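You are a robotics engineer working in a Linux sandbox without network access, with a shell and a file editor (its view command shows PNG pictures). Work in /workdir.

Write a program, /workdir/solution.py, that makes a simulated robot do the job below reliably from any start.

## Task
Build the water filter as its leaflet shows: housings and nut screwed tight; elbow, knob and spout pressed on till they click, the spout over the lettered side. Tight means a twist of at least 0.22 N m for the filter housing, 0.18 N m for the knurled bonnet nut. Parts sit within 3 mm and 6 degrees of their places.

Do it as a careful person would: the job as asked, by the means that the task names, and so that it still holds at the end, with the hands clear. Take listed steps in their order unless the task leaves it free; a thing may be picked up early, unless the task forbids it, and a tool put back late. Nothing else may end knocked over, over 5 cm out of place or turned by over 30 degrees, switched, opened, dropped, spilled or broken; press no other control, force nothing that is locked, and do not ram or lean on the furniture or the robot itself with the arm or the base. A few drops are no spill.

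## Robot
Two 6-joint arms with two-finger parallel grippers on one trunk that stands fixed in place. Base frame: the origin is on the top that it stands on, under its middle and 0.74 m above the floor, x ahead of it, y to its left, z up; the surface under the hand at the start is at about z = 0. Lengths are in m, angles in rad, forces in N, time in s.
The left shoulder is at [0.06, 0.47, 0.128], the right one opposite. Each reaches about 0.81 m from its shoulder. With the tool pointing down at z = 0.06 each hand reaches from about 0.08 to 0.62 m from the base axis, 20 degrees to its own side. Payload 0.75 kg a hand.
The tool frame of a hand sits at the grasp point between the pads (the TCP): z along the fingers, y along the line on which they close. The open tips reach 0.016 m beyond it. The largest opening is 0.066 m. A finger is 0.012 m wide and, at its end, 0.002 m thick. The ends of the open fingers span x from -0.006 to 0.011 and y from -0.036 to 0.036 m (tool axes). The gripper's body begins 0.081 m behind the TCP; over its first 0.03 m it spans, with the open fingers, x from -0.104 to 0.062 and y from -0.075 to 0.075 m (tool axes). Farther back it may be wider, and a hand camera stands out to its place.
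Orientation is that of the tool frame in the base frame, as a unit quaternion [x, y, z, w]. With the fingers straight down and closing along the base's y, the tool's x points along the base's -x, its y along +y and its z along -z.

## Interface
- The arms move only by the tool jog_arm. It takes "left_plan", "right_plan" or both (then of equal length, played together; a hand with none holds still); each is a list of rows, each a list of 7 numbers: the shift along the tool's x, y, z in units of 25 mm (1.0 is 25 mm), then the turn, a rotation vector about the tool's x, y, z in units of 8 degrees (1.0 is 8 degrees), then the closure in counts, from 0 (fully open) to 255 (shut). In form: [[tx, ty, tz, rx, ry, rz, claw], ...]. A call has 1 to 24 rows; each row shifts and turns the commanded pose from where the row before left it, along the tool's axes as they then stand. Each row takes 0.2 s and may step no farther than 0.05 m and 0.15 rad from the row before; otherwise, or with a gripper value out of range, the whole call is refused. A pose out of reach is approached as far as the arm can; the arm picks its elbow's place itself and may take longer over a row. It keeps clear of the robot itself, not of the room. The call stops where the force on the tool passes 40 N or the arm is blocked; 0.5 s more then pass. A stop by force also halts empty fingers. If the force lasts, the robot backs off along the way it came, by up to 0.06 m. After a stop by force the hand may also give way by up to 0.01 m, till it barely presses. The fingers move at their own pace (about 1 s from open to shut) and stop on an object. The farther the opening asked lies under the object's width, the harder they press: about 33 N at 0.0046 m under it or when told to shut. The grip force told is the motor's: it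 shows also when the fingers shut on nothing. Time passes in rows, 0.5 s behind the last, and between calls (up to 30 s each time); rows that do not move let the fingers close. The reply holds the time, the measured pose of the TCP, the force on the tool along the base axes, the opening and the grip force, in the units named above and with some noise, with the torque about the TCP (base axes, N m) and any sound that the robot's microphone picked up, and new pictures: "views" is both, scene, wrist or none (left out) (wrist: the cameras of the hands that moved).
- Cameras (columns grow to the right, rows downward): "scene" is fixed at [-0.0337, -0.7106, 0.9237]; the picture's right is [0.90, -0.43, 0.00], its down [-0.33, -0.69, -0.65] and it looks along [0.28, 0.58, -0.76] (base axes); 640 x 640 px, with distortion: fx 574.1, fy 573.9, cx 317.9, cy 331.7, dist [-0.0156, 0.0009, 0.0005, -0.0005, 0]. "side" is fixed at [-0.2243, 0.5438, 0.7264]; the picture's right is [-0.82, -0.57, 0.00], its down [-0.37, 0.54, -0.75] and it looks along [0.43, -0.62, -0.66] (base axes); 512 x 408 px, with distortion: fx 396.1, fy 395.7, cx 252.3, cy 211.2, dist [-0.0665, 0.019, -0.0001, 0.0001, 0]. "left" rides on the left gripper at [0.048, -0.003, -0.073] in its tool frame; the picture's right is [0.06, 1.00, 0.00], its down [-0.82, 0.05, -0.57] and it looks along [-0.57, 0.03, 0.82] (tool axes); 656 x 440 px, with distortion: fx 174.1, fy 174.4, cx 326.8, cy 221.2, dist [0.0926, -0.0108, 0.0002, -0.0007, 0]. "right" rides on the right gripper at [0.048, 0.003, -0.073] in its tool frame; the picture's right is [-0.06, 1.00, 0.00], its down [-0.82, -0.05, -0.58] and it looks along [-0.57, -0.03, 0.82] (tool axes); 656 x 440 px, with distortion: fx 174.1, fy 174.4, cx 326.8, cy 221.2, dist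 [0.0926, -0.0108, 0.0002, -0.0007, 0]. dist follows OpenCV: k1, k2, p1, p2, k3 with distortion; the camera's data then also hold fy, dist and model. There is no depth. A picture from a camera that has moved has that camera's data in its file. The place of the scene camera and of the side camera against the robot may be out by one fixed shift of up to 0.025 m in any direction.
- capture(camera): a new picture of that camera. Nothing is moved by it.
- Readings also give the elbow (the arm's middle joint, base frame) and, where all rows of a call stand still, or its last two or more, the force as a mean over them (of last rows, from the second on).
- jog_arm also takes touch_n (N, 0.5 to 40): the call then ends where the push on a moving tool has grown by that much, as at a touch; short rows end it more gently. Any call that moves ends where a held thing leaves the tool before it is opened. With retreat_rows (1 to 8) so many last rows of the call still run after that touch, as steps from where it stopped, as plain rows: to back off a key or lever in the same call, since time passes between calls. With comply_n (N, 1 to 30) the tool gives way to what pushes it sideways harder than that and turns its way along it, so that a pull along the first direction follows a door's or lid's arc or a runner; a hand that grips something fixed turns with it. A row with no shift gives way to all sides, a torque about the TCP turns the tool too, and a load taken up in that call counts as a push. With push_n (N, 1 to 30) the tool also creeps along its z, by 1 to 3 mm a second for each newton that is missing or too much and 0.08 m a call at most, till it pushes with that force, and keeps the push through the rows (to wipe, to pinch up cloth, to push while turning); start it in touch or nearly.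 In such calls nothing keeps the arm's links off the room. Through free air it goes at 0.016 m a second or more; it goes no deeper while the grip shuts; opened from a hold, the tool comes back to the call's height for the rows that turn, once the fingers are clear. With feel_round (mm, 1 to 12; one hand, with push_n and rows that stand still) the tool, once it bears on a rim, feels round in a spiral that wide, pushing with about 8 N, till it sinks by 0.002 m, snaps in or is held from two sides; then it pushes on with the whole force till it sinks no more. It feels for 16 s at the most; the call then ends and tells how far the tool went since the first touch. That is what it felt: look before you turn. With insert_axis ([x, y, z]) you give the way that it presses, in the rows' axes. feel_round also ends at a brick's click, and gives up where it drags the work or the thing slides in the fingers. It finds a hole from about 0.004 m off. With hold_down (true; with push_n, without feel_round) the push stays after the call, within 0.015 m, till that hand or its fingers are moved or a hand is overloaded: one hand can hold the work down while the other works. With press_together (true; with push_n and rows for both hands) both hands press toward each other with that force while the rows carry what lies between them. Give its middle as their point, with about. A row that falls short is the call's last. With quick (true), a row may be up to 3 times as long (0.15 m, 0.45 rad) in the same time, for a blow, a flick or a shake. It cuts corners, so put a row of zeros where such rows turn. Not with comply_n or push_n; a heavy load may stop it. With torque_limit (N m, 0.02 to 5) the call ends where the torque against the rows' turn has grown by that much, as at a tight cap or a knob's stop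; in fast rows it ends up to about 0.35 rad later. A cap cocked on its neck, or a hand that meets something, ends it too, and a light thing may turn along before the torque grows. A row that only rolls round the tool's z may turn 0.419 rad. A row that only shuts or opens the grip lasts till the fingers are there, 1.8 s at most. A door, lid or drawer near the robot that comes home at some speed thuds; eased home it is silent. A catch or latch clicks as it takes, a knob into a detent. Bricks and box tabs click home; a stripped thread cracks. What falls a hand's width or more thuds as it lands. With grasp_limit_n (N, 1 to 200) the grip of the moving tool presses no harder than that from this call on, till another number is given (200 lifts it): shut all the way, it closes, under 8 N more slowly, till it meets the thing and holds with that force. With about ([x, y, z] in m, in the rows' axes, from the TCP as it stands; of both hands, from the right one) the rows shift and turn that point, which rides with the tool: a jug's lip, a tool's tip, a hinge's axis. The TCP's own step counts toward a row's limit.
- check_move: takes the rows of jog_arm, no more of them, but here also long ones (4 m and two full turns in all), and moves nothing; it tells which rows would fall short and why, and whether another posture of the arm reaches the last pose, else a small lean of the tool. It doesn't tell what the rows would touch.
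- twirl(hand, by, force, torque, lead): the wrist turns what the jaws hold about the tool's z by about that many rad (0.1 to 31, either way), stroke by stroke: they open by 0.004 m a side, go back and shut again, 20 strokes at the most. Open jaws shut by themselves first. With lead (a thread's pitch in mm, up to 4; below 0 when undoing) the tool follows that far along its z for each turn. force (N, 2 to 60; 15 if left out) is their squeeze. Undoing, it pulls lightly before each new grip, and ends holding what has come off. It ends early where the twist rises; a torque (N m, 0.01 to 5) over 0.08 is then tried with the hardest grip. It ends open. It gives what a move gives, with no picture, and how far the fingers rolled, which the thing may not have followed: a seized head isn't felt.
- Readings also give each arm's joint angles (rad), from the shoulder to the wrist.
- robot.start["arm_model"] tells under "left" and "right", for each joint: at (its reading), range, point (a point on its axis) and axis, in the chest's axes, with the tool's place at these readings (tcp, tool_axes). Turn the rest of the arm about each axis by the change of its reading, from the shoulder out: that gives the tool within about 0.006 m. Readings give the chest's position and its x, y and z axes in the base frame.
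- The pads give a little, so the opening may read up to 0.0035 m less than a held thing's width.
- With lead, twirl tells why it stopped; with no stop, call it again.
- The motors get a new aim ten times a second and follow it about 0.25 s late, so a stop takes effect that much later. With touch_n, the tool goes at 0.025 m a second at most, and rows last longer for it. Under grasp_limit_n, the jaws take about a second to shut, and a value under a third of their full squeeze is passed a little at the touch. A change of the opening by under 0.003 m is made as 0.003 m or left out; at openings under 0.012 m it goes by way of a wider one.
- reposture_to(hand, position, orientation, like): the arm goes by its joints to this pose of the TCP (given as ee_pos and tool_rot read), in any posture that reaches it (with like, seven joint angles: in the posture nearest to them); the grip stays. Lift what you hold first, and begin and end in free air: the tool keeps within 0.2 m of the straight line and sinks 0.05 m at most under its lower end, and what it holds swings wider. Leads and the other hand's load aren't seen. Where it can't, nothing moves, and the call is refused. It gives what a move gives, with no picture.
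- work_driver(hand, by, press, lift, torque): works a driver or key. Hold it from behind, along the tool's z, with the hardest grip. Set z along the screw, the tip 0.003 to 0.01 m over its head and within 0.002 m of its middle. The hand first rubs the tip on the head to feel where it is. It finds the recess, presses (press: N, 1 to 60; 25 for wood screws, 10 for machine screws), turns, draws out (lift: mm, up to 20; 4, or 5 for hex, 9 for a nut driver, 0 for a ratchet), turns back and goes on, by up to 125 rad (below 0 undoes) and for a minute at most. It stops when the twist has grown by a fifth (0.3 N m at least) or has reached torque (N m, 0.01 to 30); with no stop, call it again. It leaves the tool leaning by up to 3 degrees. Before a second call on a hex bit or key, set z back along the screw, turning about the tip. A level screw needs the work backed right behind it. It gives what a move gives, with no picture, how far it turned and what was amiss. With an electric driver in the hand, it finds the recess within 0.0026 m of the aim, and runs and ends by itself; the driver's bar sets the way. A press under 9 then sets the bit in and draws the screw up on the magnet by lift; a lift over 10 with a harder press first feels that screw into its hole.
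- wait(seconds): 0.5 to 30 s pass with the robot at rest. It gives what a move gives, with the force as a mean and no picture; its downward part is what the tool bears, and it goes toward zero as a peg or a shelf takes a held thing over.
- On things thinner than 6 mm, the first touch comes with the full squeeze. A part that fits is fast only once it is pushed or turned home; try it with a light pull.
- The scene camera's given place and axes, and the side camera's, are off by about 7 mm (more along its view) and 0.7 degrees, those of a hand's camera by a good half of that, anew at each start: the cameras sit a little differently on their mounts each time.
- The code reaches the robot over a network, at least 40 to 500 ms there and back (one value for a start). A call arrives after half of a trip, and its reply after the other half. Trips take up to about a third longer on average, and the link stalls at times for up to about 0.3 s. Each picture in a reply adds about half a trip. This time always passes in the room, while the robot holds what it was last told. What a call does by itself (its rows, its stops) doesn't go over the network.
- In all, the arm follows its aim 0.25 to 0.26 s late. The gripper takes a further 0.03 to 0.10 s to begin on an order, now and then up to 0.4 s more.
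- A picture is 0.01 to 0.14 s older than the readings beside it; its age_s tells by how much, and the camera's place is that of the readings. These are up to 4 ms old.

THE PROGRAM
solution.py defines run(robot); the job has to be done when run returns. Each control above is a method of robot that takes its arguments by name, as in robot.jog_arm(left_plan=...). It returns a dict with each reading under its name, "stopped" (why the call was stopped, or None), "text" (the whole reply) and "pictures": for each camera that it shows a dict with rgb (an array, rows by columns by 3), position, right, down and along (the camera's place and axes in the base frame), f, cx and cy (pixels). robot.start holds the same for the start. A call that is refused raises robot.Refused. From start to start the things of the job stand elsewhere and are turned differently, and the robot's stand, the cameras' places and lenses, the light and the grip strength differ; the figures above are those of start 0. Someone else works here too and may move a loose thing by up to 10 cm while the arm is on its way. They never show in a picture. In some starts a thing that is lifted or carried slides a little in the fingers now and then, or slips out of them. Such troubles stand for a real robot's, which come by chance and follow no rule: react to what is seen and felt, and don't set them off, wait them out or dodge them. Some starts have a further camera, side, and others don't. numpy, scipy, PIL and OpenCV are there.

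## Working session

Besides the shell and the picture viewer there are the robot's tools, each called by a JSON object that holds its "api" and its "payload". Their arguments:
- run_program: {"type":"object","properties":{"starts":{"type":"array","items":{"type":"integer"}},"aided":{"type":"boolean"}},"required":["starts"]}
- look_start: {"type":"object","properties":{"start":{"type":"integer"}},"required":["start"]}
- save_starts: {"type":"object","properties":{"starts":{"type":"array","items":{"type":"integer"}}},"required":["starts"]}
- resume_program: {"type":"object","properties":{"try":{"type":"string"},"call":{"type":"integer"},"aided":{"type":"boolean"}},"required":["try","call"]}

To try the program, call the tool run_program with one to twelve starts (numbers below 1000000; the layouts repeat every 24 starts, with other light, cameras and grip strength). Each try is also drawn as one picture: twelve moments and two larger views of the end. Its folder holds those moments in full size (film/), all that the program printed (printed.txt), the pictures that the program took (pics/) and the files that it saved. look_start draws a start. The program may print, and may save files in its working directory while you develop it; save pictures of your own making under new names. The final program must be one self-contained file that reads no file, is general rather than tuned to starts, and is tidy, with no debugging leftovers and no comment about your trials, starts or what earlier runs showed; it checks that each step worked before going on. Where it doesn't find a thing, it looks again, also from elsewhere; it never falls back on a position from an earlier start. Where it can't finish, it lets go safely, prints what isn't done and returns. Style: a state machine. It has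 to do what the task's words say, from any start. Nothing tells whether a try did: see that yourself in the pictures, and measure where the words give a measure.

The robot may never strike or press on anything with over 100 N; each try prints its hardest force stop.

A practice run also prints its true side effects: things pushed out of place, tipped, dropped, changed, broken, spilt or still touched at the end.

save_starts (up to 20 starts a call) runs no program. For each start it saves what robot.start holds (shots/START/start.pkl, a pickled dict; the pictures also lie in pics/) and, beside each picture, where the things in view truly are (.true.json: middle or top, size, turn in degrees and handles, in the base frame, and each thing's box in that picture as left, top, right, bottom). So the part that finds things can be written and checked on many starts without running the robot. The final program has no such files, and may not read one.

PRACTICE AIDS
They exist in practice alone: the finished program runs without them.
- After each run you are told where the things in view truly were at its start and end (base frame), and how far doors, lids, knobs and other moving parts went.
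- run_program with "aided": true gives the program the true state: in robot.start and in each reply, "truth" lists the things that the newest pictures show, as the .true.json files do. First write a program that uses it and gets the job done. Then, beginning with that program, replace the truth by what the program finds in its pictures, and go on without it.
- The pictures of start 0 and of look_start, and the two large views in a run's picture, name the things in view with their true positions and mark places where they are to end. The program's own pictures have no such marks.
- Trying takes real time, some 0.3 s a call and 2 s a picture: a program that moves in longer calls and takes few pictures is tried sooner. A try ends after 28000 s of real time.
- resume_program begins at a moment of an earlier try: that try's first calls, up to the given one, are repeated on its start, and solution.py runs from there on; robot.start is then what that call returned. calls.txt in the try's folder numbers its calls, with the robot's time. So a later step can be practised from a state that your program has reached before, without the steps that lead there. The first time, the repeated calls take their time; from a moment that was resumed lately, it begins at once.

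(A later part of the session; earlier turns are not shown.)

```bash
cd /workdir && cat src/g_search.py src/h_steps.py; cat dev/drop.py dev/lib.py dev/oj.py
```

```text
# ------------------------------------------------------------------ search

TABLE = np.mgrid[-100:520:4, -620:500:4, 0:1].T[0] * MM
CONVINCING = {    # the likeness that proves a thing from the lookouts, in the order in which they are sought
    "gasket": 0.3, "rack": 0.3, "housing": 0.3, "carbon cartridge": 0.3, "sediment cartridge": 0.3, "knob": 0.4,
    "check valve": 0.2, "valve core": 0.25, "stopper": 0.35, "elbow": 0.26, "spout": 0.38, "bonnet nut": 0.4,
    "collar": 0.25}


def ground(points, others):
    """The points, set down on the table or on the plate of the base or rack."""
    points = points * [1, 1, 0]
    for thing in others:
        if thing.kind in ("base", "rack"):
            plate = thing.shape.solids[0]
            over = (abs(carry(inverse(thing.place), points))[..., :2] < plate.half[:2]).all(-1)
            points[over, 2] = plate.place[2, 3] + plate.half[2]
    return points


def nearness(view, points):
    return np.minimum(0.3 / norm(points - view.camera()[:3, 3]), 1.2) ** 4


def visibility(view, point, others):
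    """How well the view shows the surroundings of a point."""
    camera, points = view.camera(), point + np.vstack([grid(0.01, 0.01), grid(0.03, 0.03) + Z * 0.03])
    free = sample(view.free, view.pixels(carry(inverse(camera), points[None])))[0]
    return free.any() and np.mean(free * unhidden(points, pose(), camera[:3, 3], others)) ** 2 * nearness(view, point)


def best_views(views, point, others):
    ranks = {view: visibility(view, point, others) for view in views}
    return [view for view in sorted(views, key=ranks.get, reverse=True)[:4] if ranks[view] > 0.03]


def unexplained(view, others):
    """The pixels that show none of the known things, or only the flat top of one."""
    mask = view.free.copy()
    for thing in others:
        for solid in thing.shape.solids:
            points = carry(inverse(view.camera()) @ thing.place @ solid.place, solid.hull)
            points = points[points[:, 2] > 0.01]
            if len(points):
                cv2.polylines(mask, [view.polygon(points)], True, 0, 7)
                if thing.kind == "leaflet" or not isinstance(solid, Slab):
                    cv2.fillConvexPoly(mask, view.polygon(points), 0)
    return mask


def wary(views, shape, others):
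    """The views with the others' edges muted, if the shape has no colour and so is easily seen in them."""
    return views if shape.colours else [view.heeding(unexplained(view, others)) for view in views]


def spots(views, shape, heights, others):
    """Places over which the views agree on something unknown of the shape's colour, the likeliest first."""
    floor = ground(TABLE, others)
    total, weight = np.log(0.02) * 0.2, 0.2
    for view in views:
        mask = unexplained(view, others)
        cue = cv2.GaussianBlur(ramp(cv2.magnitude(*cv2.split(view.edge_map(1.0))[:2]), 0.3, 0.9) * mask, (0, 0), 3)
        if shape.colours - {"steel"}:
            cue = (cue + 0.25) * np.max([view.colour_map(colour) for colour in shape.colours], axis=0)
        for height in heights:
            pixels = view.pixels(carry(inverse(view.camera()), floor + Z * height).astype(np.float32))
            clear = sample(mask, pixels) * nearness(view, floor) / len(heights)
            total += clear * np.log(sample(cv2.GaussianBlur(cue, (0, 0), 2), pixels) + 0.02)
            weight += clear
    size = np.ptp(shape.hull, axis=0)[:2].min()
    odds = cv2.GaussianBlur(np.exp(total / weight), (0, 0), size / 0.016)
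    while odds.max() > 0.035:
        spot = floor.reshape(-1, 3)[odds.argmax()]
        odds[norm((floor - spot)[..., :2]) < size / 2 + 0.012] = 0
        yield spot


def find_leaflet(views, others):
    """The leaflet stands at the far side of the table and faces the robot."""
    shape, found = SHAPES["leaflet"], []
    for y in (-0.4, -0.2, 0, 0.2, 0.4):
        near = best_views(views, np.array([0.4, y, 0.02]), others)
        guesses = [pose([0.4, y, 0]) @ spun(angle * DEG) for angle in range(-15, 16, 3)]
        if near:
            _, place = slide(near, shape, guesses, grid(0.11, 8 * MM), others, 2.0)[0]
            place, _ = fit(near, shape, place, (10, 10, 0.1, 0.1, 0.1, 3), others, reaches=(8, 6, 4, 3, 2))
            found.append((likeness(views, shape, place, others=others)[0], place))
    return ranked(found)[0]


def clashes(shape, place, others):
    """Whether the shape would pass through the table, the leaflet or another thing, other than as it does in a seat."""
    points = carry(place, shape.hull[shape.hull[:, 2] > shape.peg][::3])
    if any(other.kind == "leaflet" and other.hides(points, place[:3, 3] + Z).mean() > 0.1 for other in others):
        return True
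    depth = -min([points[:, 2].min()] + [other.distance(points).min() for other in others])
    return depth > 4 * MM and (shape.peg > 0 or tilt(place) > 45 * DEG)


def polish(views, shape, place, others):
    """Spins, tips and shifts the shape by ever smaller steps, to where it matches best."""

    def best(places, step):
        shifts = np.vstack([grid(2 * step, step) + Z * step * level for level in range(-3, 4)])
        found = slide(views, shape, places, shifts, others, 2.0)
        return next((place for _, place in found if not clashes(shape, place, others)), found[0][1])

    for span in (30, 15, 7.5):
        step = (0.6 + span * shape.radius * 1.5) * MM
        place = best([place @ spun(angle * DEG) for angle in np.linspace(-0.2, 0.2, 25) * span ** 2], step)
        place = best([about(carry(place, Z * height), turn(vector * DEG)) @ place for vector in grid(span, span / 3)
                      for height in (shape.peg, shape.middle[2]) if norm(vector) < 1.1 * span], step)
    return fit(views, shape, place, (4, 4, 4, 6, 6, 6), others, pose(carry(place, shape.middle)))[0]


def examine(views, shape, spot, rests, others):
    """The best match of the shape near the spot, in one of the given rests, as (likeness, place)."""
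    views, found = best_views(views, spot + Z * 0.01, others), []
    for rest in rests * bool(views):
        hull = carry(rest, shape.hull)
        if spot[2] + hull[:, 2].min() < -MM:
            continue
        span = norm(hull[hull[:, 2] < 0.035, :2]).max()
        count = 1 if shape.round and abs(rest[2, 2]) > 0.99 else int(np.clip(span / (2 * MM), 24, 60))
        places = [pose(spot) @ spun(2 * np.pi * k / count) @ rest for k in range(count)]
        found += slide(views, shape, places, grid(span + 8 * MM, max(2 * MM, span / 16)), others, 2.0)[:2]
    fits = [fit(views, shape, place, (5, 5, 1, 0.1, 0.1, 8), others, reaches=(5, 3, 2, 2))[0]
            for _, place in ranked(found)[:3]]
    fits = [place for place in fits if not any(other.distance(carry(place, shape.middle[None])) < 0 for other in others)]
    return (slide(views, shape, fits, np.zeros((1, 3)), others) + [(0, None)])[0]


def stands(shape):
    """The places in which a thing stands: a peg in a hole of the rack, a gasket on its rest or off it."""
    return [pose(Z * height) for height in ((0.012, 0) if shape is SHAPES["gasket"] else (-shape.peg,))]


def leads(views, shape, rests, others):
    """Where the shape may be, in one of the given rests, as (likeness, place), best first."""
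    levels, found = min((carry(rest, shape.hull)[:, 2] for rest in rests), key=np.ptp), [(0, None)]
    heights = np.linspace(max(levels.min(), 0), min(levels.max(), 0.1), 5)[1::2]
    for count, spot in enumerate(spots(views, shape, heights, others)):
        found = ranked(found + [examine(views, shape, spot, rests, others)])
        if found[0][0] > 0.6 - 0.04 * count:
            break
    return found


def guesses(views, shape, others, doubt):
    """The few likeliest places of a thing that may stand or lie; doubt tells what speaks against a place."""
    views = wary(views, shape, others)
    found, places = leads(views, shape, stands(shape), others) + leads(views, shape, shape.falls(), others), []
    for _, place in ranked((score - doubt(place), place) for score, place in found if score > 0.12):
        if all(norm(carry(place - other, shape.middle)) > max(0.015, shape.radius / 3) for other in places):
            note("  lead", round(_, 2), np.round(carry(place, shape.middle) / MM), round(tilt(place) / DEG))  #D
            places.append(place)
    return places[:3]


def survey(room, views):
    """Places all things that stand as they should."""
    unknown = {kind: [thing for thing in room.things if thing.kind == kind] for kind in ("leaflet", *CONVINCING)}
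    score, place = find_leaflet(views, room.around())
    unknown["leaflet"][0].place = place if score > 0.2 else None
    for kind, enough in CONVINCING.items():
        for thing in unknown[kind]:
            score, place = leads(views, thing.shape, stands(thing.shape)[:1], room.around())[0]
            thing.place = place if score > enough else None
            note("found", kind, round(score, 2), place is not None and np.round(place[:3, 3] / MM))  #D
    first, second = unknown["gasket"]
    if first.place is not None and second.place is not None:    # their rests lie in line
        along = spun(np.arctan2(*(first.place - second.place)[1::-1, 3]))
        first.place, second.place = (pose(thing.place[:3, 3]) @ along for thing in (first, second))
    pair = unknown["carbon cartridge"] + unknown["sediment cartridge"]
    places, others = [thing.place for thing in pair], room.around(*pair)
    pair[0].place, pair[1].place = max(places, places[::-1], key=lambda order: sum(
        likeness(best_views(views, place[:3, 3], others), thing.shape, place, others=others)[0]
        for thing, place in zip(pair, order) if place is not None))


def identify(views, thing, others):
    """How the thing truly stands, leans or lies near its supposed place, as (likeness, place)."""
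    shape, (foot, middle) = thing.shape, ground(np.array([thing.place[:3, 3], thing.middle()]), others)
    views = wary(views, shape, [other for other in others if other.kind == "leaflet"])
    found = ranked([examine(views, shape, foot, stands(shape), others)]
                   + [examine(views, shape, middle, [rest], others) for rest in shape.falls()])
    if found[0][0] > 0.55:
        return found[0]
    propped = examine(views, shape, middle * [1, 1, 0] + Z * 0.012, shape.falls(), [])
    note("  rests", [(round(s, 2), p is not None and round(tilt(p) / DEG)) for s, p in [propped] + found[:3]])  #D
    for place in [thing.place] + [place for score, place in found[:2] + [propped] if score > 0.12]:
        place = polish(views, shape, place, others)
        found.append((0.87 * likeness(views, shape, place, others=others)[0], place))
        note("  polished", round(found[-1][0], 2), round(tilt(place) / DEG))  #D
    return ranked([(score, place) for score, place in found if score > 0 and not clashes(shape, place, others)] + [(0, None)])[0]
# -------------------------------------------------------------- the leaflet


@dataclass
class Step:
    """How one part goes in. Heights are those of its foot over the table, in MM."""

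    kind: str
    station: float       # its place along the base
    clear: float         # from here down it has to go straight
    entry: float         # here it meets the mouth of its seat
    caught: float        # from here down it is surely in
    seat: float
    squeeze: float       # N
    force: float = 12    # N, with which it is set in
    lowest: float = 0    # where it is let go because the fingers cannot follow
    press: tuple = ()    # the fingers' gap and their height over its foot when they press it home
    clicks: bool = False
    hidden: bool = False    # whether little of it shows in its seat
    torque: float = 0    # N m

    def grip(self):
        """How the part is held while it stands."""
        return GRIPS[self.kind][0]


@dataclass(frozen=True)
class Grip:
    """Where the fingers take a part, in MM."""

    tips: float                        # the fingertips' height over its foot
    width: float                       # between the fingers
    aside: float = 0                   # how far from its axis they meet
    spins: tuple = range(0, 360, 15)   # the turns that the hand may have on it, in degrees
    lean: float = 0                    # the hand's lean that suits it best, in degrees
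    cost: float = 0                    # how much less sure it is than the others

    def tool(self, spin, lean):
        """The tool's pose in the part's axes."""
        axes = pointing(0, lean)
        pads = [0, self.aside * MM, (self.tips + 3 * abs(np.cos(lean)) + 6 * abs(np.sin(lean))) * MM]
        return spun(spin) @ pose(pads - axes @ PINCH, axes)

    def fills(self, gap):
        return abs(gap / MM - self.width) < 1.2 + 0.05 * self.width


@dataclass
class Plan:
    """One way to take a part and to put it in or down."""

    cost: float
    arm: Arm
    grip: Grip
    spin: float                # of the hand on the part
    lean: float
    turn: float = 0.0          # of the part in its seat
    rest: np.ndarray = None    # where it is set down, if it cannot go straight to its seat

    def hold(self):
        return self.grip.tool(self.spin, self.lean)


STEPS = [
    Step("check valve", INLET, 54, 54, 52, 30, 12, force=5, lowest=49, hidden=True),
    Step("elbow", INLET, 54, 54, 50, 43, 30, force=26, press=(3, 35), clicks=True),
    *[Step("gasket", x, 56, 45, 47, 30, 10, force=3, lowest=44.5, press=(51, 5)) for x in (SEDIMENT, CARBON)],
    Step("sediment cartridge", SEDIMENT, 56, 56, 50, 44, 20),
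    Step("carbon cartridge", CARBON, 56, 56, 50, 44, 20),
    *[Step("stopper", x, 129, 129, 127.2, 120, 25, press=(3, 22)) for x in (SEDIMENT, CARBON)],
    *[Step("housing", x, 142, 44, 42.7, 35, 33, force=8, torque=0.22) for x in (CARBON, SEDIMENT)],
    Step("valve core", TAP, 52, 52, 49, 30, 33, lowest=41.5, press=(0, 46), hidden=True),
    Step("bonnet nut", TAP, 76, 66, 51, 43.5, 33, force=6, torque=0.18),
    Step("knob", TAP, 76, 76, 73.5, 66, 30, force=26, press=(12, 23), clicks=True),
    Step("collar", OUTLET, 46, 46, 42, 30, 25, force=8),
    Step("spout", OUTLET, 46, 46, 43.3, 32, 33, force=32, clicks=True),
]
GRIPS = {    # the first one is for a part that stands, the others are for one that has fallen over
    "check valve": [Grip(5.3, 10.7), Grip(0.5, 10.7)],
    "elbow": [Grip(17, 16.6, 0, (0, 180)), Grip(20, 32.3, 7.7, (90,)), Grip(20, 32.3, -7.7, (-90,))],
    "gasket": [Grip(0, 4.3, 26.7)],
    "sediment cartridge": [Grip(72, 32.5), Grip(36, 32.5)],
    "carbon cartridge": [Grip(72, 32.5), Grip(36, 32.5)],
    "stopper": [Grip(13.5, 12.7), Grip(4, 24.7)],
    "housing": [Grip(119, 36.6), Grip(64, 56.5)],
    "valve core": [Grip(12, 14.6), Grip(8, 14.6), Grip(1.5, 14.6)],
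    "bonnet nut": [Grip(2.5, 32.8), Grip(0.5, 32.8)],
    "knob": [Grip(12, 29), Grip(10, 29)],
    "collar": [Grip(4, 33), Grip(2, 33)],
    "spout": [Grip(41, 9.9, 0, (-90, -86, -94, -82, -98), -20), Grip(21.5, 16.7), Grip(41, 9.9),
              Grip(72, 9.9, cost=12)],
}
PLANS={(-13,92):'check valve:6',(25,72):'check valve:6',(42,77):'check valve:4,elbow:2',(90,94):'check valve:3,gasket:3',
 (259,93):'valve core:3,bonnet nut:3',(256,154):'valve core:1,bonnet nut:2,knob:3',(39,130):'collar:4,spout:1',(164,149):'sediment cartridge:2,stopper:3',
 (67,90):'collar:2,spout:2',(169,171):'elbow:2,housing:2'}
def probe(job):
    a=job.arms[0];job.use(a)
    for yaw,z,d in ((90,.03,Y),(0,.03,Y),(-90,.03,Y),(90,.15,Y),(0,.15,X),(180,.15,X),(90,.03,X)):
        T=[pose(d*r*MM+Z*z,pointing(yaw*DEG)) for r in np.linspace(180,60,16)]
        way=list(np.linspace(a.joints,a.nearest(T[0]),8))+[a.nearest(t) for t in T]
        b=[r for r in a.barred(way) if r>8]
        fr=[round(job.room.things[0].distance(arm_points(a,q,hand_points(.066))[:-8]).min()/MM) for q in way]
        note('PROBE',yaw,z,d,b[:1],b and fr[b[0]-2:b[0]],fr[-1])
def main(job):
    job.look_around()
    v=np.array(truths('check valve')[0]['centre'][:2])/MM
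    key=min(PLANS,key=lambda k:norm(k-v));drops={k.split(':')[0]:int(k.split(':')[1]) for k in PLANS[key].split(',')}
    job.todo=[next(e for e in job.steps if e[0].kind==k) for k in drops];job.lost={}
    rng=np.random.default_rng(int(abs(job.robot.start['left_ee_pos'][0])*1e4));bring=job.bring;study=job.study
    def bring2():
        if drops[job.step.kind]<=0: return bring()
        drops[job.step.kind]-=1;job.tried.add(job.part);a=job.arm
        for _ in range(200):
            u=rng.uniform(0,1);p=job.part.place[:3,3]*(1-u)+job.target(0)[:3,3]*u+rng.normal(0,.03,3);p[2]=rng.uniform(.035,.07)
            T=pose(p-carry(a.tool(),job.held[:3,3]))@a.tool();T=about(p,turn(rng.normal(0,.3,3)))@T
            if a.reaches(T) and job.room.clearance(a,[a.nearest(T)],OPENING,[job.part],carry(job.held,job.part.shape.hull))[0]>.02 and a.leeway(T)>.005: break
        job.carry_to(T@job.held);a.set_opening(OPENING);a.send([],rest=3);job.mishaps=0;job.leads=[]
        job.part.place=a.tool()@job.held;job.held=None;note('DROP',np.round(p/MM))
        raise Trouble('dropped for practice')
    def study2(part,*a):
        ok=study(part,*a);note('TRUTH',part.kind,[(np.round(np.array(t['centre'])/MM),t['tilt'],t['yaw']) for t in truths(part.kind,True)]);return ok
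    bring2.__name__='bring';Job.bring=staticmethod(bring2);Job.study=staticmethod(study2)
    Job.look_around=Job.choose
    job.run()
def halt(job,name): return len(LOG)>800
import sys,glob,types,time
from ut import *
for _f in sorted(glob.glob('/workdir/src/?_*.py')): exec(compile(open(_f).read(),_f,'exec'))
def note(*a): print(*a)
def mkarms(e): r=types.SimpleNamespace(start=e);return {n:Arm(r,n) for n in('left','right')}
def mkview(e,arm): arm.read(e);return View(e['pictures'][arm.name],arm)
def overlay(v,things,s=2,crop=None,others=(),mask=True,gamma=1):
    im=(255*(v.rgb/255.)**gamma).astype(np.uint8)
    if mask: im[cv2.morphologyEx(v.free,cv2.MORPH_GRADIENT,np.ones((2,2)))>0]=(255,255,0)
    im=cv2.resize(im,None,fx=s,fy=s,interpolation=cv2.INTER_CUBIC);c=None
    for k,t in enumerate(things):
        px=trace(v,t.shape,t.place,[o for o in others if o is not t])[1]
        if c is None and len(px): c=(px.min(0)+px.max(0))/2
        for u in px[(abs(px)<2000).all(1)]: cv2.circle(im,tuple(np.round((u+.5)*s*16-8).astype(int)),16,[(255,0,0),(0,255,0),(255,0,255),(0,255,255)][k%4],-1,cv2.LINE_AA,4)
    if crop: im=cv2.getRectSubPix(im,(crop,crop),tuple(map(float,np.clip(c,0,[655,439])*s)))
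    return im
def snaps(r,s,rx):
    import re
    d=glob.glob(f'/workdir/runs/{int(r):03d}_start{s}')[0];L=rawlog(d);A=mkarms(L[0])
    if int(r)<22:
        for a,b in zip(A.values(),survey(int(s))[0]):a.balance=b.balance
    for n in pickle.load(open(d+'/snaps.pkl','rb'))['snaps']:
        T=[Thing(*t) for t in n['things']];p=T[n['part']];name=p.kind+' '+n['tag']+' #%d'%n['i']
        if not re.search(rx,name):continue
        a=copy.copy(A[n['arm']]);a.errors=n['errors'];a.balance=n.get('balance',a.balance);e=L[n['i']]
        for q in e['pictures'].values(): q['rgb']=cv2.imdecode(q['png'],1)
        v=mkview(e,a);v.name=name;v.entry=e;yield v,p,[t for t in T if t.place is not None]
def closeups(rx):
    import re
    for d in pickle.load(open('/tmp/closeups.pkl','rb')):
        if not re.search(rx,d['name']): continue
        v=View.__new__(View);vars(v).update(d['view']);a=Arm.__new__(Arm);vars(a).update(d['view']['arm']);v.arm=a
        v.free=v.beside_fingers();v.run=d['run']
        yield v,Thing(d['kind'],d['place'])
def crop(v,t,s,n):
    c=v.pixels(carry(inverse(v.camera()),t.middle()));return cv2.resize(cv2.getRectSubPix(v.rgb,(n,n),tuple(map(float,c.round()+.5))),None,fx=s,fy=s,interpolation=cv2.INTER_CUBIC)
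NAMES={'base':'filter base','rack':'fittings rack','check valve':'green check valve','elbow':'inlet elbow','gasket':'red gasket','sediment cartridge':'pleated sediment cartridge','carbon cartridge':'carbon cartridge','stopper':'cartridge stopper','housing':'filter housing','valve core':'brass valve core','bonnet nut':'knurled bonnet nut','knob':'blue tap knob','collar':'spout collar','spout':'gooseneck spout'}
def survey(s,cal=True):
    import json,os
    S,P=pickle.load(open(f'/tmp/sv/{s}.pkl','rb'));A=mkarms(S);V=[];base=None
    if cal:
        base,E=pickle.load(open(f'/tmp/sv/{s}.cal','rb'))
        for a,e in zip(A.values(),E):a.errors=e
    for n,q,p in P: A[n].joints=q;A[n].gap=.066;p['rgb']=cv2.imdecode(p['png'],1);V.append(View(p,A[n]))
    if cal:
        for a in A.values(): balance_colours(a,[v for v in V if v.arm is a],base)
    T=[]
    for f in glob.glob(f'/workdir/shots/{s%24}/pics/*.true.json'):
        for t in json.load(open(f))['things']:
            if all(o['centre']!=t['centre'] for o in T):T.append(t)
    return list(A.values()),V,base,T
def starts(): return sorted(int(f[8:-4]) for f in glob.glob('/tmp/sv/*.pkl'))
from lib import *
_h=open('/workdir/dev/hooks.py').read();exec(_h[_h.index('def freeze'):_h.index('class Halt')])
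def snap(*a): pass
def job_at(run,start,call,entry):
    job=Job(types.SimpleNamespace(start=entry));c=pickle.load(open(f'/workdir/runs/{run:03d}_start{start}/snaps.pkl','rb'))['check'][call]
    thaw(job,c);return job
```

```bash
cd /workdir && sed -n 1,420p src/i_job.py
```

```text
# ------------------------------------------------------------------ the job

PATIENCE = 9    # mishaps in one step, after which the job is given up
AWKWARD = 45    # the cost over which a plan is no good
SNUG = 0.16     # N m: a twist that shows a thread to be run down
LEANS = np.array([0, -10, 10, -20, 20, -30]) * DEG
ALL_LEANS = np.arange(-150, 151, 7.5) * DEG


class Job:
    """The state machine: each state is a method that gives the next one."""

    def __init__(self, robot):
        self.robot = robot
        self.arms = [Arm(robot, "left"), Arm(robot, "right")]
        self.base = Thing("base")
        self.steps = [(step, Thing(step.kind)) for step in STEPS]
        self.todo = list(self.steps)
        self.room = Room(self.arms, [Thing("robot", pose()), Thing("leaflet"), self.base, Thing("rack")]
                         + [part for _, part in self.todo])
        self.views = []      # those from the lookouts, till the arms are calibrated
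        self.fitted = {}     # the parts that are in, with their places in the base's axes
        self.lost = {}       # the parts to look for, with their last places
        self.leads = []      # the spots that have been looked at in vain in this step
        self.tried = set()   # the parts that have been brought to their seats
        self.flaws = []      # what has gone wrong for good
        self.mishaps = 0     # in this step
        self.setbacks = 0    # how often a finished step has come undone
        self.step = self.part = self.plan = self.arm = None
        self.held = None     # the part's pose in the tool's axes, as measured
        self.sketch = None   # its outline as it looked when the fingers shut
        self.offset = np.zeros(3)    # how far the seat is seen to lie off its station

    def run(self):
        state = self.look_around
        state = resumed(self) or state  #D
        while state:
            try:
                checkpoint(self, state)  #D
                state = state()
            except (Trouble, self.robot.Refused, ValueError) as trouble:
                print(f"{self.step.kind if self.step else 'start'}, {state.__name__}: {trouble}"[:90])
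                note("TROUBLE", traceback.format_exc() if isinstance(trouble, ValueError) else trouble)  #D
                self.mishaps += 1
                hopeless = self.mishaps - PATIENCE - 3
                state = self.recover if hopeless < 0 else self.abandon if hopeless == 0 else None
        undone = self.flaws + [step.kind for step, _ in self.todo]
        print("Not done: " + ", ".join(undone) if undone else "The filter is built.")

    # ---- what is where

    def target(self, height, angle=None):
        """The place of the part over its station."""
        if angle is None:
            angle = self.plan.turn if self.plan else 0
        return self.base.place @ pose([self.step.station * MM, 0, height * MM]) @ spun(angle)

    def height(self, point):
        return carry(self.arm.tool(), point)[2] / MM - self.base.place[2, 3] / MM

    def askew(self):
        """How far the held part points off its direction, if it has one."""
        if self.held is None or self.part.shape.round or self.plan.rest is not None:
            return 0.0
        return heading(inverse(self.base.place) @ self.arm.tool() @ self.held)

    def stack(self):
        """The parts that are in at this step's station, from the bottom up."""
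        return [part for part, seat in self.fitted.items() if abs(seat[0, 3] / MM - self.step.station) < 5]

    def bare_cartridges(self):
        """The cartridges that are in with no housing over them, each with its stopper."""
        columns = [[part for step, part in self.steps if step.station == station] for station in (SEDIMENT, CARBON)]
        return [(cartridge, stopper) for _, cartridge, stopper, housing in columns
                if cartridge in self.fitted and housing not in self.tried]

    def clicked(self):
        return any("snap" in arm.heard for arm in self.arms)

    def place_base(self, place):
        self.base.place = place
        for part, seat in self.fitted.items():
            part.place = place @ seat

    def place_in_base(self, place):
        self.part.place, self.fitted[self.part] = place, inverse(self.base.place) @ place

    def lose(self, part):
        self.fitted.pop(part, None)
        self.lost.setdefault(part, part.place)
        part.place = None

    def track_base(self, *views):
        """Measures the base anew; if it is not about where it was, looks for it farther off."""
        shape, last, others = self.base.shape, self.base.place, self.room.around(self.base)
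        slack = (4, 4, 1, 0.15, 0.15, 2)
        turned = [raised(last, up * MM) @ spun(angle * DEG) for angle in range(-2, 3) for up in (-1.5, 1.5)]
        starts = [last] + [start for _, start in slide(views, shape, turned, grid(8 * MM, 1.33 * MM), others)[:3]]
        place = max((fit(views, shape, last, slack, others, start=start)[0] for start in starts),
                    key=lambda place: likeness(views, shape, place, others=others)[0] - 3 * norm((place - last)[:3, 3]))
        note("base moved", np.round(to_twist(inverse(last) @ place) / MM, 1), likeness(views, shape, place, others=others))  #D
        if likeness(views, shape, place, others=others)[0] > 0.2:
            return self.place_base(place)
        _, start = slide(views, shape, [last @ spun(a * DEG) for a in range(-45, 46, 3)], grid(0.12, 6 * MM), blur=3.0)[0]
        place, _ = fit(views, shape, start, slack, reaches=(6, 4, 3, 2, 2))
        if likeness(views, shape, place)[0] > 0.3:
            self.place_base(place)
        raise Trouble("the base is not where it was")

    def watch(self, view):
        """Sees that the tall loose parts which the view shows are still in their places."""
        for _, part in self.todo[1:]:
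            others = self.room.around(part)
            if part.place is not None and part.shape.radius > 0.04 and visibility(view, part.middle(), others) > 0.7:
                score, _ = slide([view], part.shape, [part.place], grid(12 * MM, 2 * MM), others)[0]
                note("watch", part.kind, round(score, 2))  #D
                if score < 0.13:
                    self.lose(part)
                    raise Trouble(f"a {part.kind} has been moved")

    def close_ups(self, part):
        views = self.room.circle(part.middle(), 0.06 + 1.3 * part.shape.radius)
        for view in views: snap(self, view, "close", part)  #D
        return views

    def doubt(self, part, last, place):
        """What speaks against finding the part there: it is far from its last place, out of reach or was a false lead."""
        middle = carry(place, part.shape.middle)
        far = 0 if last is None else norm(middle[:2] - last[:2, 3])
        return (0.08 * ramp(far, 0.12, 0.3) + 0.3 * ramp(middle[0], 0.48, 0.56)
                + 0.05 * sum(norm(middle - lead) < 0.04 for lead in self.leads))

    def study(self, part, guesses, doubt=lambda place: 0):
        """Looks at the guessed places from close by and puts the part where it is seen best, if anywhere."""
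        found = [(-np.inf, None)]
        for part.place in guesses:
            views = self.close_ups(part)
            score, place = identify(views, part, self.room.around(part)) if views else (0, None)
            if score > (0.28 if part.shape.colours else 0.32):
                found = ranked(found + [(score - doubt(place), place)])
            else:
                self.leads.append(part.middle())
            if found[0][0] > 0.4:
                break
        part.place = found[0][1]
        note("STUDY", part.kind, round(found[0][0], 2), part.place is not None and (np.round(part.middle() / MM), round(tilt(part.place) / DEG)))  #D
        if part.place is not None and views: snap(self, views[-1], "studied", part)  #D
        return part.place is not None

    def measure(self, closely):
        """Where the part is seen at its station: that place, its likeness there and that in its seat."""
        step, part = self.step, self.part
        self.place_in_base(self.target(step.seat))
        self.arm.set_opening(OPENING)
        views = closely and self.close_ups(part) or [self.arm.look()]
        self.track_base(*views)
        seat, others = part.place, self.room.around(part)
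        places = [raised(seat, up * MM) @ spun(angle * DEG) for up in np.arange(0, step.entry - step.seat + 3, 1.5)
                  for angle in ([0] if part.shape.round else range(-180, 180, 4))]
        if not part.shape.round:    # it may lean while it is loose
            _, start = slide(views, part.shape, places, grid(0, MM), others, 2.0)[0]
            places = [start @ pose(axes=turn((tip + Z * angle) * DEG)) for tip in grid(6, 1.5) for angle in (-4, 0, 4)]
        _, start = slide(views, part.shape, places, grid(0.7 * MM, 0.7 * MM), others)[0]
        place, _ = fit(views, part.shape, start, (0.7, 0.7, 10, 1, 1, 10), others)
        score, seated = (likeness(views, part.shape, each, others=others)[0] for each in (place, seat))
        note("INSPECT", step.kind, round(score, 2), np.round(to_twist(inverse(seat) @ place) / np.repeat([MM, DEG], 3), 1), "at seat", round(seated, 2)); snap(self, views[-1], "after")  #D
        if score < 0.22 and not closely:
            return self.measure(True)
        return place, score, seated

    # ---- planning

    def takes(self, grips, leans):
        """The ways in which an arm can take the part."""
        part = self.part
        for arm, grip, lean in product(self.arms, grips, leans):
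            gap = min((grip.width + 18) * MM, OPENING)
            for spin in np.array(grip.spins) * DEG:
                hold = grip.tool(spin, lean)
                cost = self.room.effort(arm, part.place @ hold, 0.035, gap, part, 3 if part in self.fitted else 8)
                cost += grip.cost + 3 * abs(np.sin(spin)) * (part.kind == "gasket")    # its rest leaves room at the sides
                if cost < AWKWARD and fits_hand(part.shape, hold, gap):
                    yield Plan(cost, arm, grip, spin, lean)

    def seatings(self, takes):
        """Completes each take with the best way into the seat."""
        bottom = max(self.step.seat, self.step.lowest)

        @lru_cache(None)
        def effort(arm, grip, spin, lean):
            end = self.target(bottom, 0) @ grip.tool(spin, lean)
            cost = self.room.effort(arm, end, (self.step.clear + 14 - bottom) * MM, (grip.width + 6) * MM, self.part)
            return cost + abs(lean / DEG - grip.lean) / 12 - abs(end[:3, 1] @ self.base.place[:3, 0])

        for take in takes:
            spins = np.array(take.grip.spins) * DEG if self.part.shape.round else [take.spin]
            cost, spin = min((effort(take.arm, take.grip, spin, take.lean), spin) for spin in spins)
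            yield replace(take, cost=take.cost + cost, turn=spin - take.spin)

    def set_downs(self, takes):
        """Completes the best takes with a free spot where the part is stood up or, if it has a peg, laid handily."""
        part, shape = self.part, self.part.shape
        spots = list(self.room.free_spots(part, part.middle(), self.target(0, 0)[:3, 3]))
        for take in sorted(takes, key=lambda take: take.cost + abs(take.lean) / (8 * DEG))[:12]:
            gap, plans = (take.grip.width + 12) * MM, []
            leans = {np.clip(take.lean + side * 90 * DEG * bool(shape.peg), -most, most)
                     for side in (-1, 1) for most in np.arange(22.5, 61, 7.5) * DEG}
            for (rank, spot), yaw, lean in product(enumerate(spots), np.arange(0, 360, 45) * DEG, leans):
                rest = pose(axes=pointing(yaw, lean) @ take.hold()[:3, :3].T) @ pose(-shape.middle)
                rest = pose(spot - Z * carry(rest, shape.hull)[:, 2].min()) @ rest
                cost = take.cost + rank / 2 + self.room.effort(take.arm, rest @ take.hold(), 0.035, gap, part)
                if shape.peg:
                    again = rest @ take.grip.tool(take.spin, np.clip(take.lean, -45 * DEG, 45 * DEG))
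                    cost += 10 * abs(rest[2, 2]) + min(self.room.effort(take.arm, again, 0.035, gap, part), 12)
                else:
                    cost += min(tilt(rest) / (2 * DEG), 8 + tilt(rest) / (8 * DEG))
                plans.append(replace(take, cost=cost, rest=rest))
            yield min(plans, key=lambda plan: plan.cost)

    def adopt(self, plans, most):
        """Takes up the best plan that the robot's body allows; after mishaps, chance has a say."""
        chance, best = np.random.default_rng(self.mishaps), None
        plans = [replace(plan, cost=plan.cost + max(self.mishaps - 1, 0) * chance.random()) for plan in plans]
        for plan in sorted(plans, key=lambda plan: plan.cost):
            if plan.cost < most:
                self.use(plan.arm)
                end = self.target(self.step.entry, plan.turn) if plan.rest is None else plan.rest
                leeway = min(plan.arm.leeway(place @ plan.hold()) for place in (self.part.place, end))
                cost = plan.cost + 15 * ramp(leeway, 14 * MM, 2 * MM) ** 2
                if leeway and cost < most:
                    most, best = cost, plan
                    note("PLAN", self.step.kind, plan.arm.name, round(cost, 1), "leeway", leeway / MM, "tips", plan.grip.tips, "lean", round(plan.lean / DEG), "yaws", round(heading(-self.part.place @ plan.hold()) / DEG), round(heading(-end @ plan.hold()) / DEG), "rest", plan.rest is not None and (np.round(end[:3, 3] / MM), round(tilt(end) / DEG)))  #D
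        if best:
            self.plan = best
            self.use(best.arm)
        return best

    def sweep(self):
        """The arm, the lean and the run of the hand's turns that give the best stroke on a thread."""
        grip, spins, sweeps = self.step.grip(), np.arange(720, 0, -7.5) * DEG, []
        for arm, lean in product(self.arms, np.array([0, 15, -15, 20, -20, 25, -25, 30, -30, 35, -35]) * DEG):
            tools = [self.part.place @ grip.tool(spin, lean) for spin in spins[:48]]
            way = [arm.joints_for(tool) for tool in tools]
            free = self.room.clearance(arm, way, (grip.width + 10) * MM, self.stack(), alone=True)
            good = np.tile((free > 8 * MM) & [arm.reaches(tool) for tool in tools], 2)
            for first, last in np.flatnonzero(np.diff(np.r_[False, good, False])).reshape(-1, 2):
                strain = max(ramp(arm.overreach(tool), -0.1, 0) for tool in (tools * 2)[first:last])
                merit = min(last - first, 14) - abs(lean) / (4 * DEG) - 2 * strain
                sweeps.append((merit, arm, lean, spins[first:last][:40]))
        return max(sweeps, key=lambda sweep: sweep[0])[1:]

    # ---- motions

    def use(self, arm):
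        self.arm = arm
        self.room.make_way(arm)

    def hover(self, tool, gap):
        """Takes the empty hand to a pose and looks."""
        self.arm.set_opening(gap * MM)
        return self.room.travel(self.arm, tool, rest=1, look=True)

    def carry_to(self, place):
        """Takes the held part to a place and looks."""
        load = carry(self.held, self.part.shape.hull[::2])
        return self.room.travel(self.arm, place @ inverse(self.held), [self.part], load, rest=1, look=True)

    def headroom(self, tool):
        """How far the tool has to rise for its fingertips to pass over the part."""
        return carry(self.part.place, self.part.shape.hull)[:, 2].max() - carry(tool, Z * FINGERTIP)[2]

    def lift(self):
        """Lifts the held part, and all the way out if it is at its station."""
        foot, rise = self.held[:3, 3], 0.03
        if norm((carry(self.arm.tool(), foot) - self.target(0)[:3, 3])[:2]) < 0.03:
            rise = max((self.step.clear + 15 - self.height(foot)) * MM, 5 * MM)
        self.arm.move(self.arm.above(self.arm.tool(), rise))

    def let_go(self):
        self.arm.set_opening(self.arm.gap + 9 * MM)
        self.held = None
        self.arm.follow([self.arm.joints], push=0.1, rest=1)

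    def withdraw(self):
        """Takes the open fingers up off the part, first backing out from under it if it overhangs them."""
        arm, start, ways = self.arm, self.arm.tool(), []
        for back in (0, 0.015, 0.03):
            corner = start @ pose(-Z * back)
            end = arm.above(corner, max(self.headroom(corner) + 0.015, 0.025))
            way = arm.line(start, corner, 8 * MM) * bool(back) + arm.line(corner, end, 8 * MM)
            ways.append((np.minimum(self.room.clearance(arm, way, arm.gap), -2 * MM).min() - back / 10, way))
        arm.follow(ways[0][1] if self.part.shape.round else ranked(ways)[0][1])
        arm.set_opening(OPENING)

    def creep(self, point, goal):
        """Lowers a point of the tool onto the goal by small steps that mend the aim; gives how far off it ends."""
        for _ in range(6):
            error = goal - carry(self.arm.tool(), point)
            note("  creep", np.round(error / MM, 1))  #D
            if error[2] > -1.2 * MM and norm(error[:2]) < 1.5 * MM:
                break
            self.arm.nudge(point, np.clip(error[:2], -0.01, 0.01), [np.clip(-0.9 * error[2], 0, 6 * MM)])
        return norm(goal - carry(self.arm.tool(), point))

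    def sink(self, point, bottom, force, line=None):
        """Lowers a point of the tool till it is that low, something snaps or the push has grown to the force.

        It is steered along the upright line through the given point, if there is one.
        """
        arm, push, stalled = self.arm, 0.1, False
        for _ in range(30):
            before = self.height(point)
            note("  sink", np.round(carry(inverse(self.target(0, 0)) @ arm.tool(), point) / MM, 1), push, arm.force, arm.torque)  #D
            push += 4 * stalled
            if before < bottom + 0.3 or self.clicked() or stalled and (push > 1.5 * force or arm.force[2] > force):
                break
            stride = 0.4 if stalled else min(before - bottom + 0.3, 2.5 if force < 10 else 4)
            aside = np.zeros(2) if line is None else (line - carry(arm.tool(), point))[:2]
            try:
                arm.nudge(point, aside * (not stalled), [stride * MM], spin=np.clip(-self.askew(), -DEG, DEG), push=push)
            except Blocked:
                return before
            stalled = before - self.height(point) < 0.6
        return self.height(point)

    def rock(self, bottom):
        """Pushes the held part till it is that low or clicks, from a little to each side if it jams."""
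        foot, centre = self.held[:3, 3], self.target(0)[:3, 3]
        for aside in np.array([0 * X, X, Y, -X, -Y, 0 * X]) * 2.5 * MM:
            if self.sink(foot, bottom, self.step.force) < bottom + 1.5 or self.clicked():
                return
            self.arm.nudge(foot, (centre + aside - carry(self.arm.tool(), foot))[:2], [0, 0], push=2)
        raise Trouble("it jams")

    def peck(self, foot, centre):
        """Hops the part from where it bears on the rim to the next likeliest spot, till it sinks."""
        arm, start = self.arm, self.arm.joints
        first = landed = carry(arm.tool(), foot)
        ahead, across, _ = turn(Z * heading(arm.tool())).T
        error = np.clip(self.height(foot) - self.step.entry, -2, 2) * MM    # it lies along the camera's line of sight
        shifts, lag = grid(4.5 * MM, 0.25 * MM), np.zeros(2)
        spots, odds = centre + ahead * error * 0.7 + shifts, np.exp(-np.hypot(shifts @ ahead, 1.5 * shifts @ across) / MM)
        for index in range(24):
            odds *= 1 - 0.95 * np.exp(-(norm((spots - landed)[:, :2]) / (1.1 * MM)) ** 2)
            spot = spots[odds.argmax()]
            arm.nudge(foot, (spot - first)[:2] + lag, np.array([-2, -3.5, -1, 1, 2.5]) * MM, start, push=0.1)
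            landed = carry(arm.tool(), foot)
            note("  peck", *[np.round(carry(inverse(self.target(0, 0)), p) / MM, 1) for p in (spot, landed)], arm.force)  #D
            if first[2] - landed[2] > MM:
                return
            lag = np.clip(lag + (spot - landed)[:2] / min(index + 1.3, 3), -4 * MM, 4 * MM)
        raise Trouble("it does not go in")

    def swung(self, view, shape, turns, shifts, slack):
        """Fits the held part, turned and shifted in the fingers; gives its merit before and after, and its pose there."""
        tool, still = view.tool(), np.zeros((1, 3))
        place, pinch = tool @ self.held, tool @ pose(PINCH)
        whole = match(view, shape, place, still)[1, 0]

        def merit(moved):
            edges, length = match(view, shape, moved, still)[:2, 0]
            change = to_twist(inverse(pinch) @ moved @ inverse(place) @ pinch) / np.repeat([MM, DEG], 3)
            return edges / (max(length, whole) + 5) - 0.04 * norm(change / slack)

        turned = [pinch @ pose(axes=turn(vector * DEG)) @ inverse(pinch) @ place for vector in turns]
        starts = sorted((start for _, start in slide([view], shape, turned, shifts @ tool[:3, :3].T)), key=merit)
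        best = max((fit([view], shape, place, slack, frame=pinch, start=start)[0] for start in starts[-3:]), key=merit)
        note("hold", np.round(to_twist(inverse(pinch) @ best @ inverse(place) @ pinch) / np.repeat([MM, DEG], 3), 1), np.round([merit(place), merit(best)], 2), "gap", view.gap)  #D
        return merit(place), merit(best), inverse(tool) @ best

    def check_hold(self, view):
        """Sees whether the part has slid in the fingers; gives how far its foot has gone."""
        if not self.plan.grip.fills(view.gap):
            raise Trouble("it is no longer held as it was taken")
        turns, shifts, before = np.outer(range(-24, 25, 2), Y), np.outer(range(-6, 11), Z * MM), self.held
        old, new, held = self.swung(view, self.sketch, turns, shifts, (1.5, 0.4, 4, 1, 8, 1.5))
        if max(old, new) < 0.16:
            self.held, self.sketch = inverse(view.tool()) @ raised(view.tool() @ self.held, -0.015), None
            raise Trouble("it has slipped in the fingers")
        if new > old + 0.05:
            note("SLID")  #D
            self.held = held
        self.part.place = view.tool() @ self.held
        return norm((self.held - before)[:3, 3])

    def check_give(self):
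        """Sees that it was the part that sank under a push, and not the fingers along it."""
        if not self.clicked() and self.check_hold(self.arm.look()) > 3.5 * MM:
            raise Trouble("it has given way in the fingers")

    def press_once(self, avoid):
        """Presses on the part with the fingertips; gives the height at which it sits and the hand's turn."""
        step, (gap, top) = self.step, self.step.press
        face, choices = carry(self.part.place, Z * top * MM), []
        for arm, lean, yaw in product(self.arms, LEANS, np.arange(0, 360, 30) * DEG):
            point = np.array([(3.5 - 6 * np.sign(lean) * (gap > 0)) * MM, 0, FINGERTIP])    # where the tips touch
            tool = pose(face, pointing(yaw, lean)) @ pose(-point)
            cost = abs(lean) / (5 * DEG) + sum(4 * np.cos(yaw - other) ** 2 for other in avoid) + (arm is not self.arm)
            choices.append((cost + self.room.effort(arm, raised(tool, -0.01), 0.03, gap * MM, self.part), arm, tool, point))
        cost, arm, tool, point = min(choices, key=lambda choice: choice[0])
        note("PRESS", arm.name, round(cost, 1), round(np.arcsin(tool[2, 0]) / DEG))  #D
        self.use(arm)
        self.track_base(self.hover(raised(tool, 0.018), gap))
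        face = carry(self.part.place, Z * top * MM)
        arm.move(pose(face + Z * 8 * MM, tool[:3, :3]) @ pose(-point), 4 * MM)
        self.creep(point, face + Z * 2 * MM)
        height = self.sink(point, step.seat + top - 5, 30, face) - top
        note("  pressed", round(height, 1), arm.force)  #D
        arm.move(raised(arm.tool(), 0.025))
        return height, heading(tool)

    def twist(self, spins, lean):
        """Turns the gripped part on its axis, bearing down lightly; gives the twist at the end."""
        arm, tools = self.arm, [self.part.place @ self.step.grip().tool(spin, lean) for spin in spins]
        level = carry(arm.tool() - tools[0], PINCH)[2]
        arm.follow([arm.nearest(raised(tool, level)) for tool in tools], push=3)
        note("  turn", round(spins[-1] / DEG), np.round(carry(inverse(self.target(0, 0)) @ arm.tool(), PINCH) / MM, 1), "T", round(-arm.torque @ arm.tool()[:3, 2], 2), arm.force, arm.gap, arm.squeeze)  #D
        return -arm.torque @ arm.tool()[:3, 2]

    def stroke(self, stages, lean, squeeze, limit):
```

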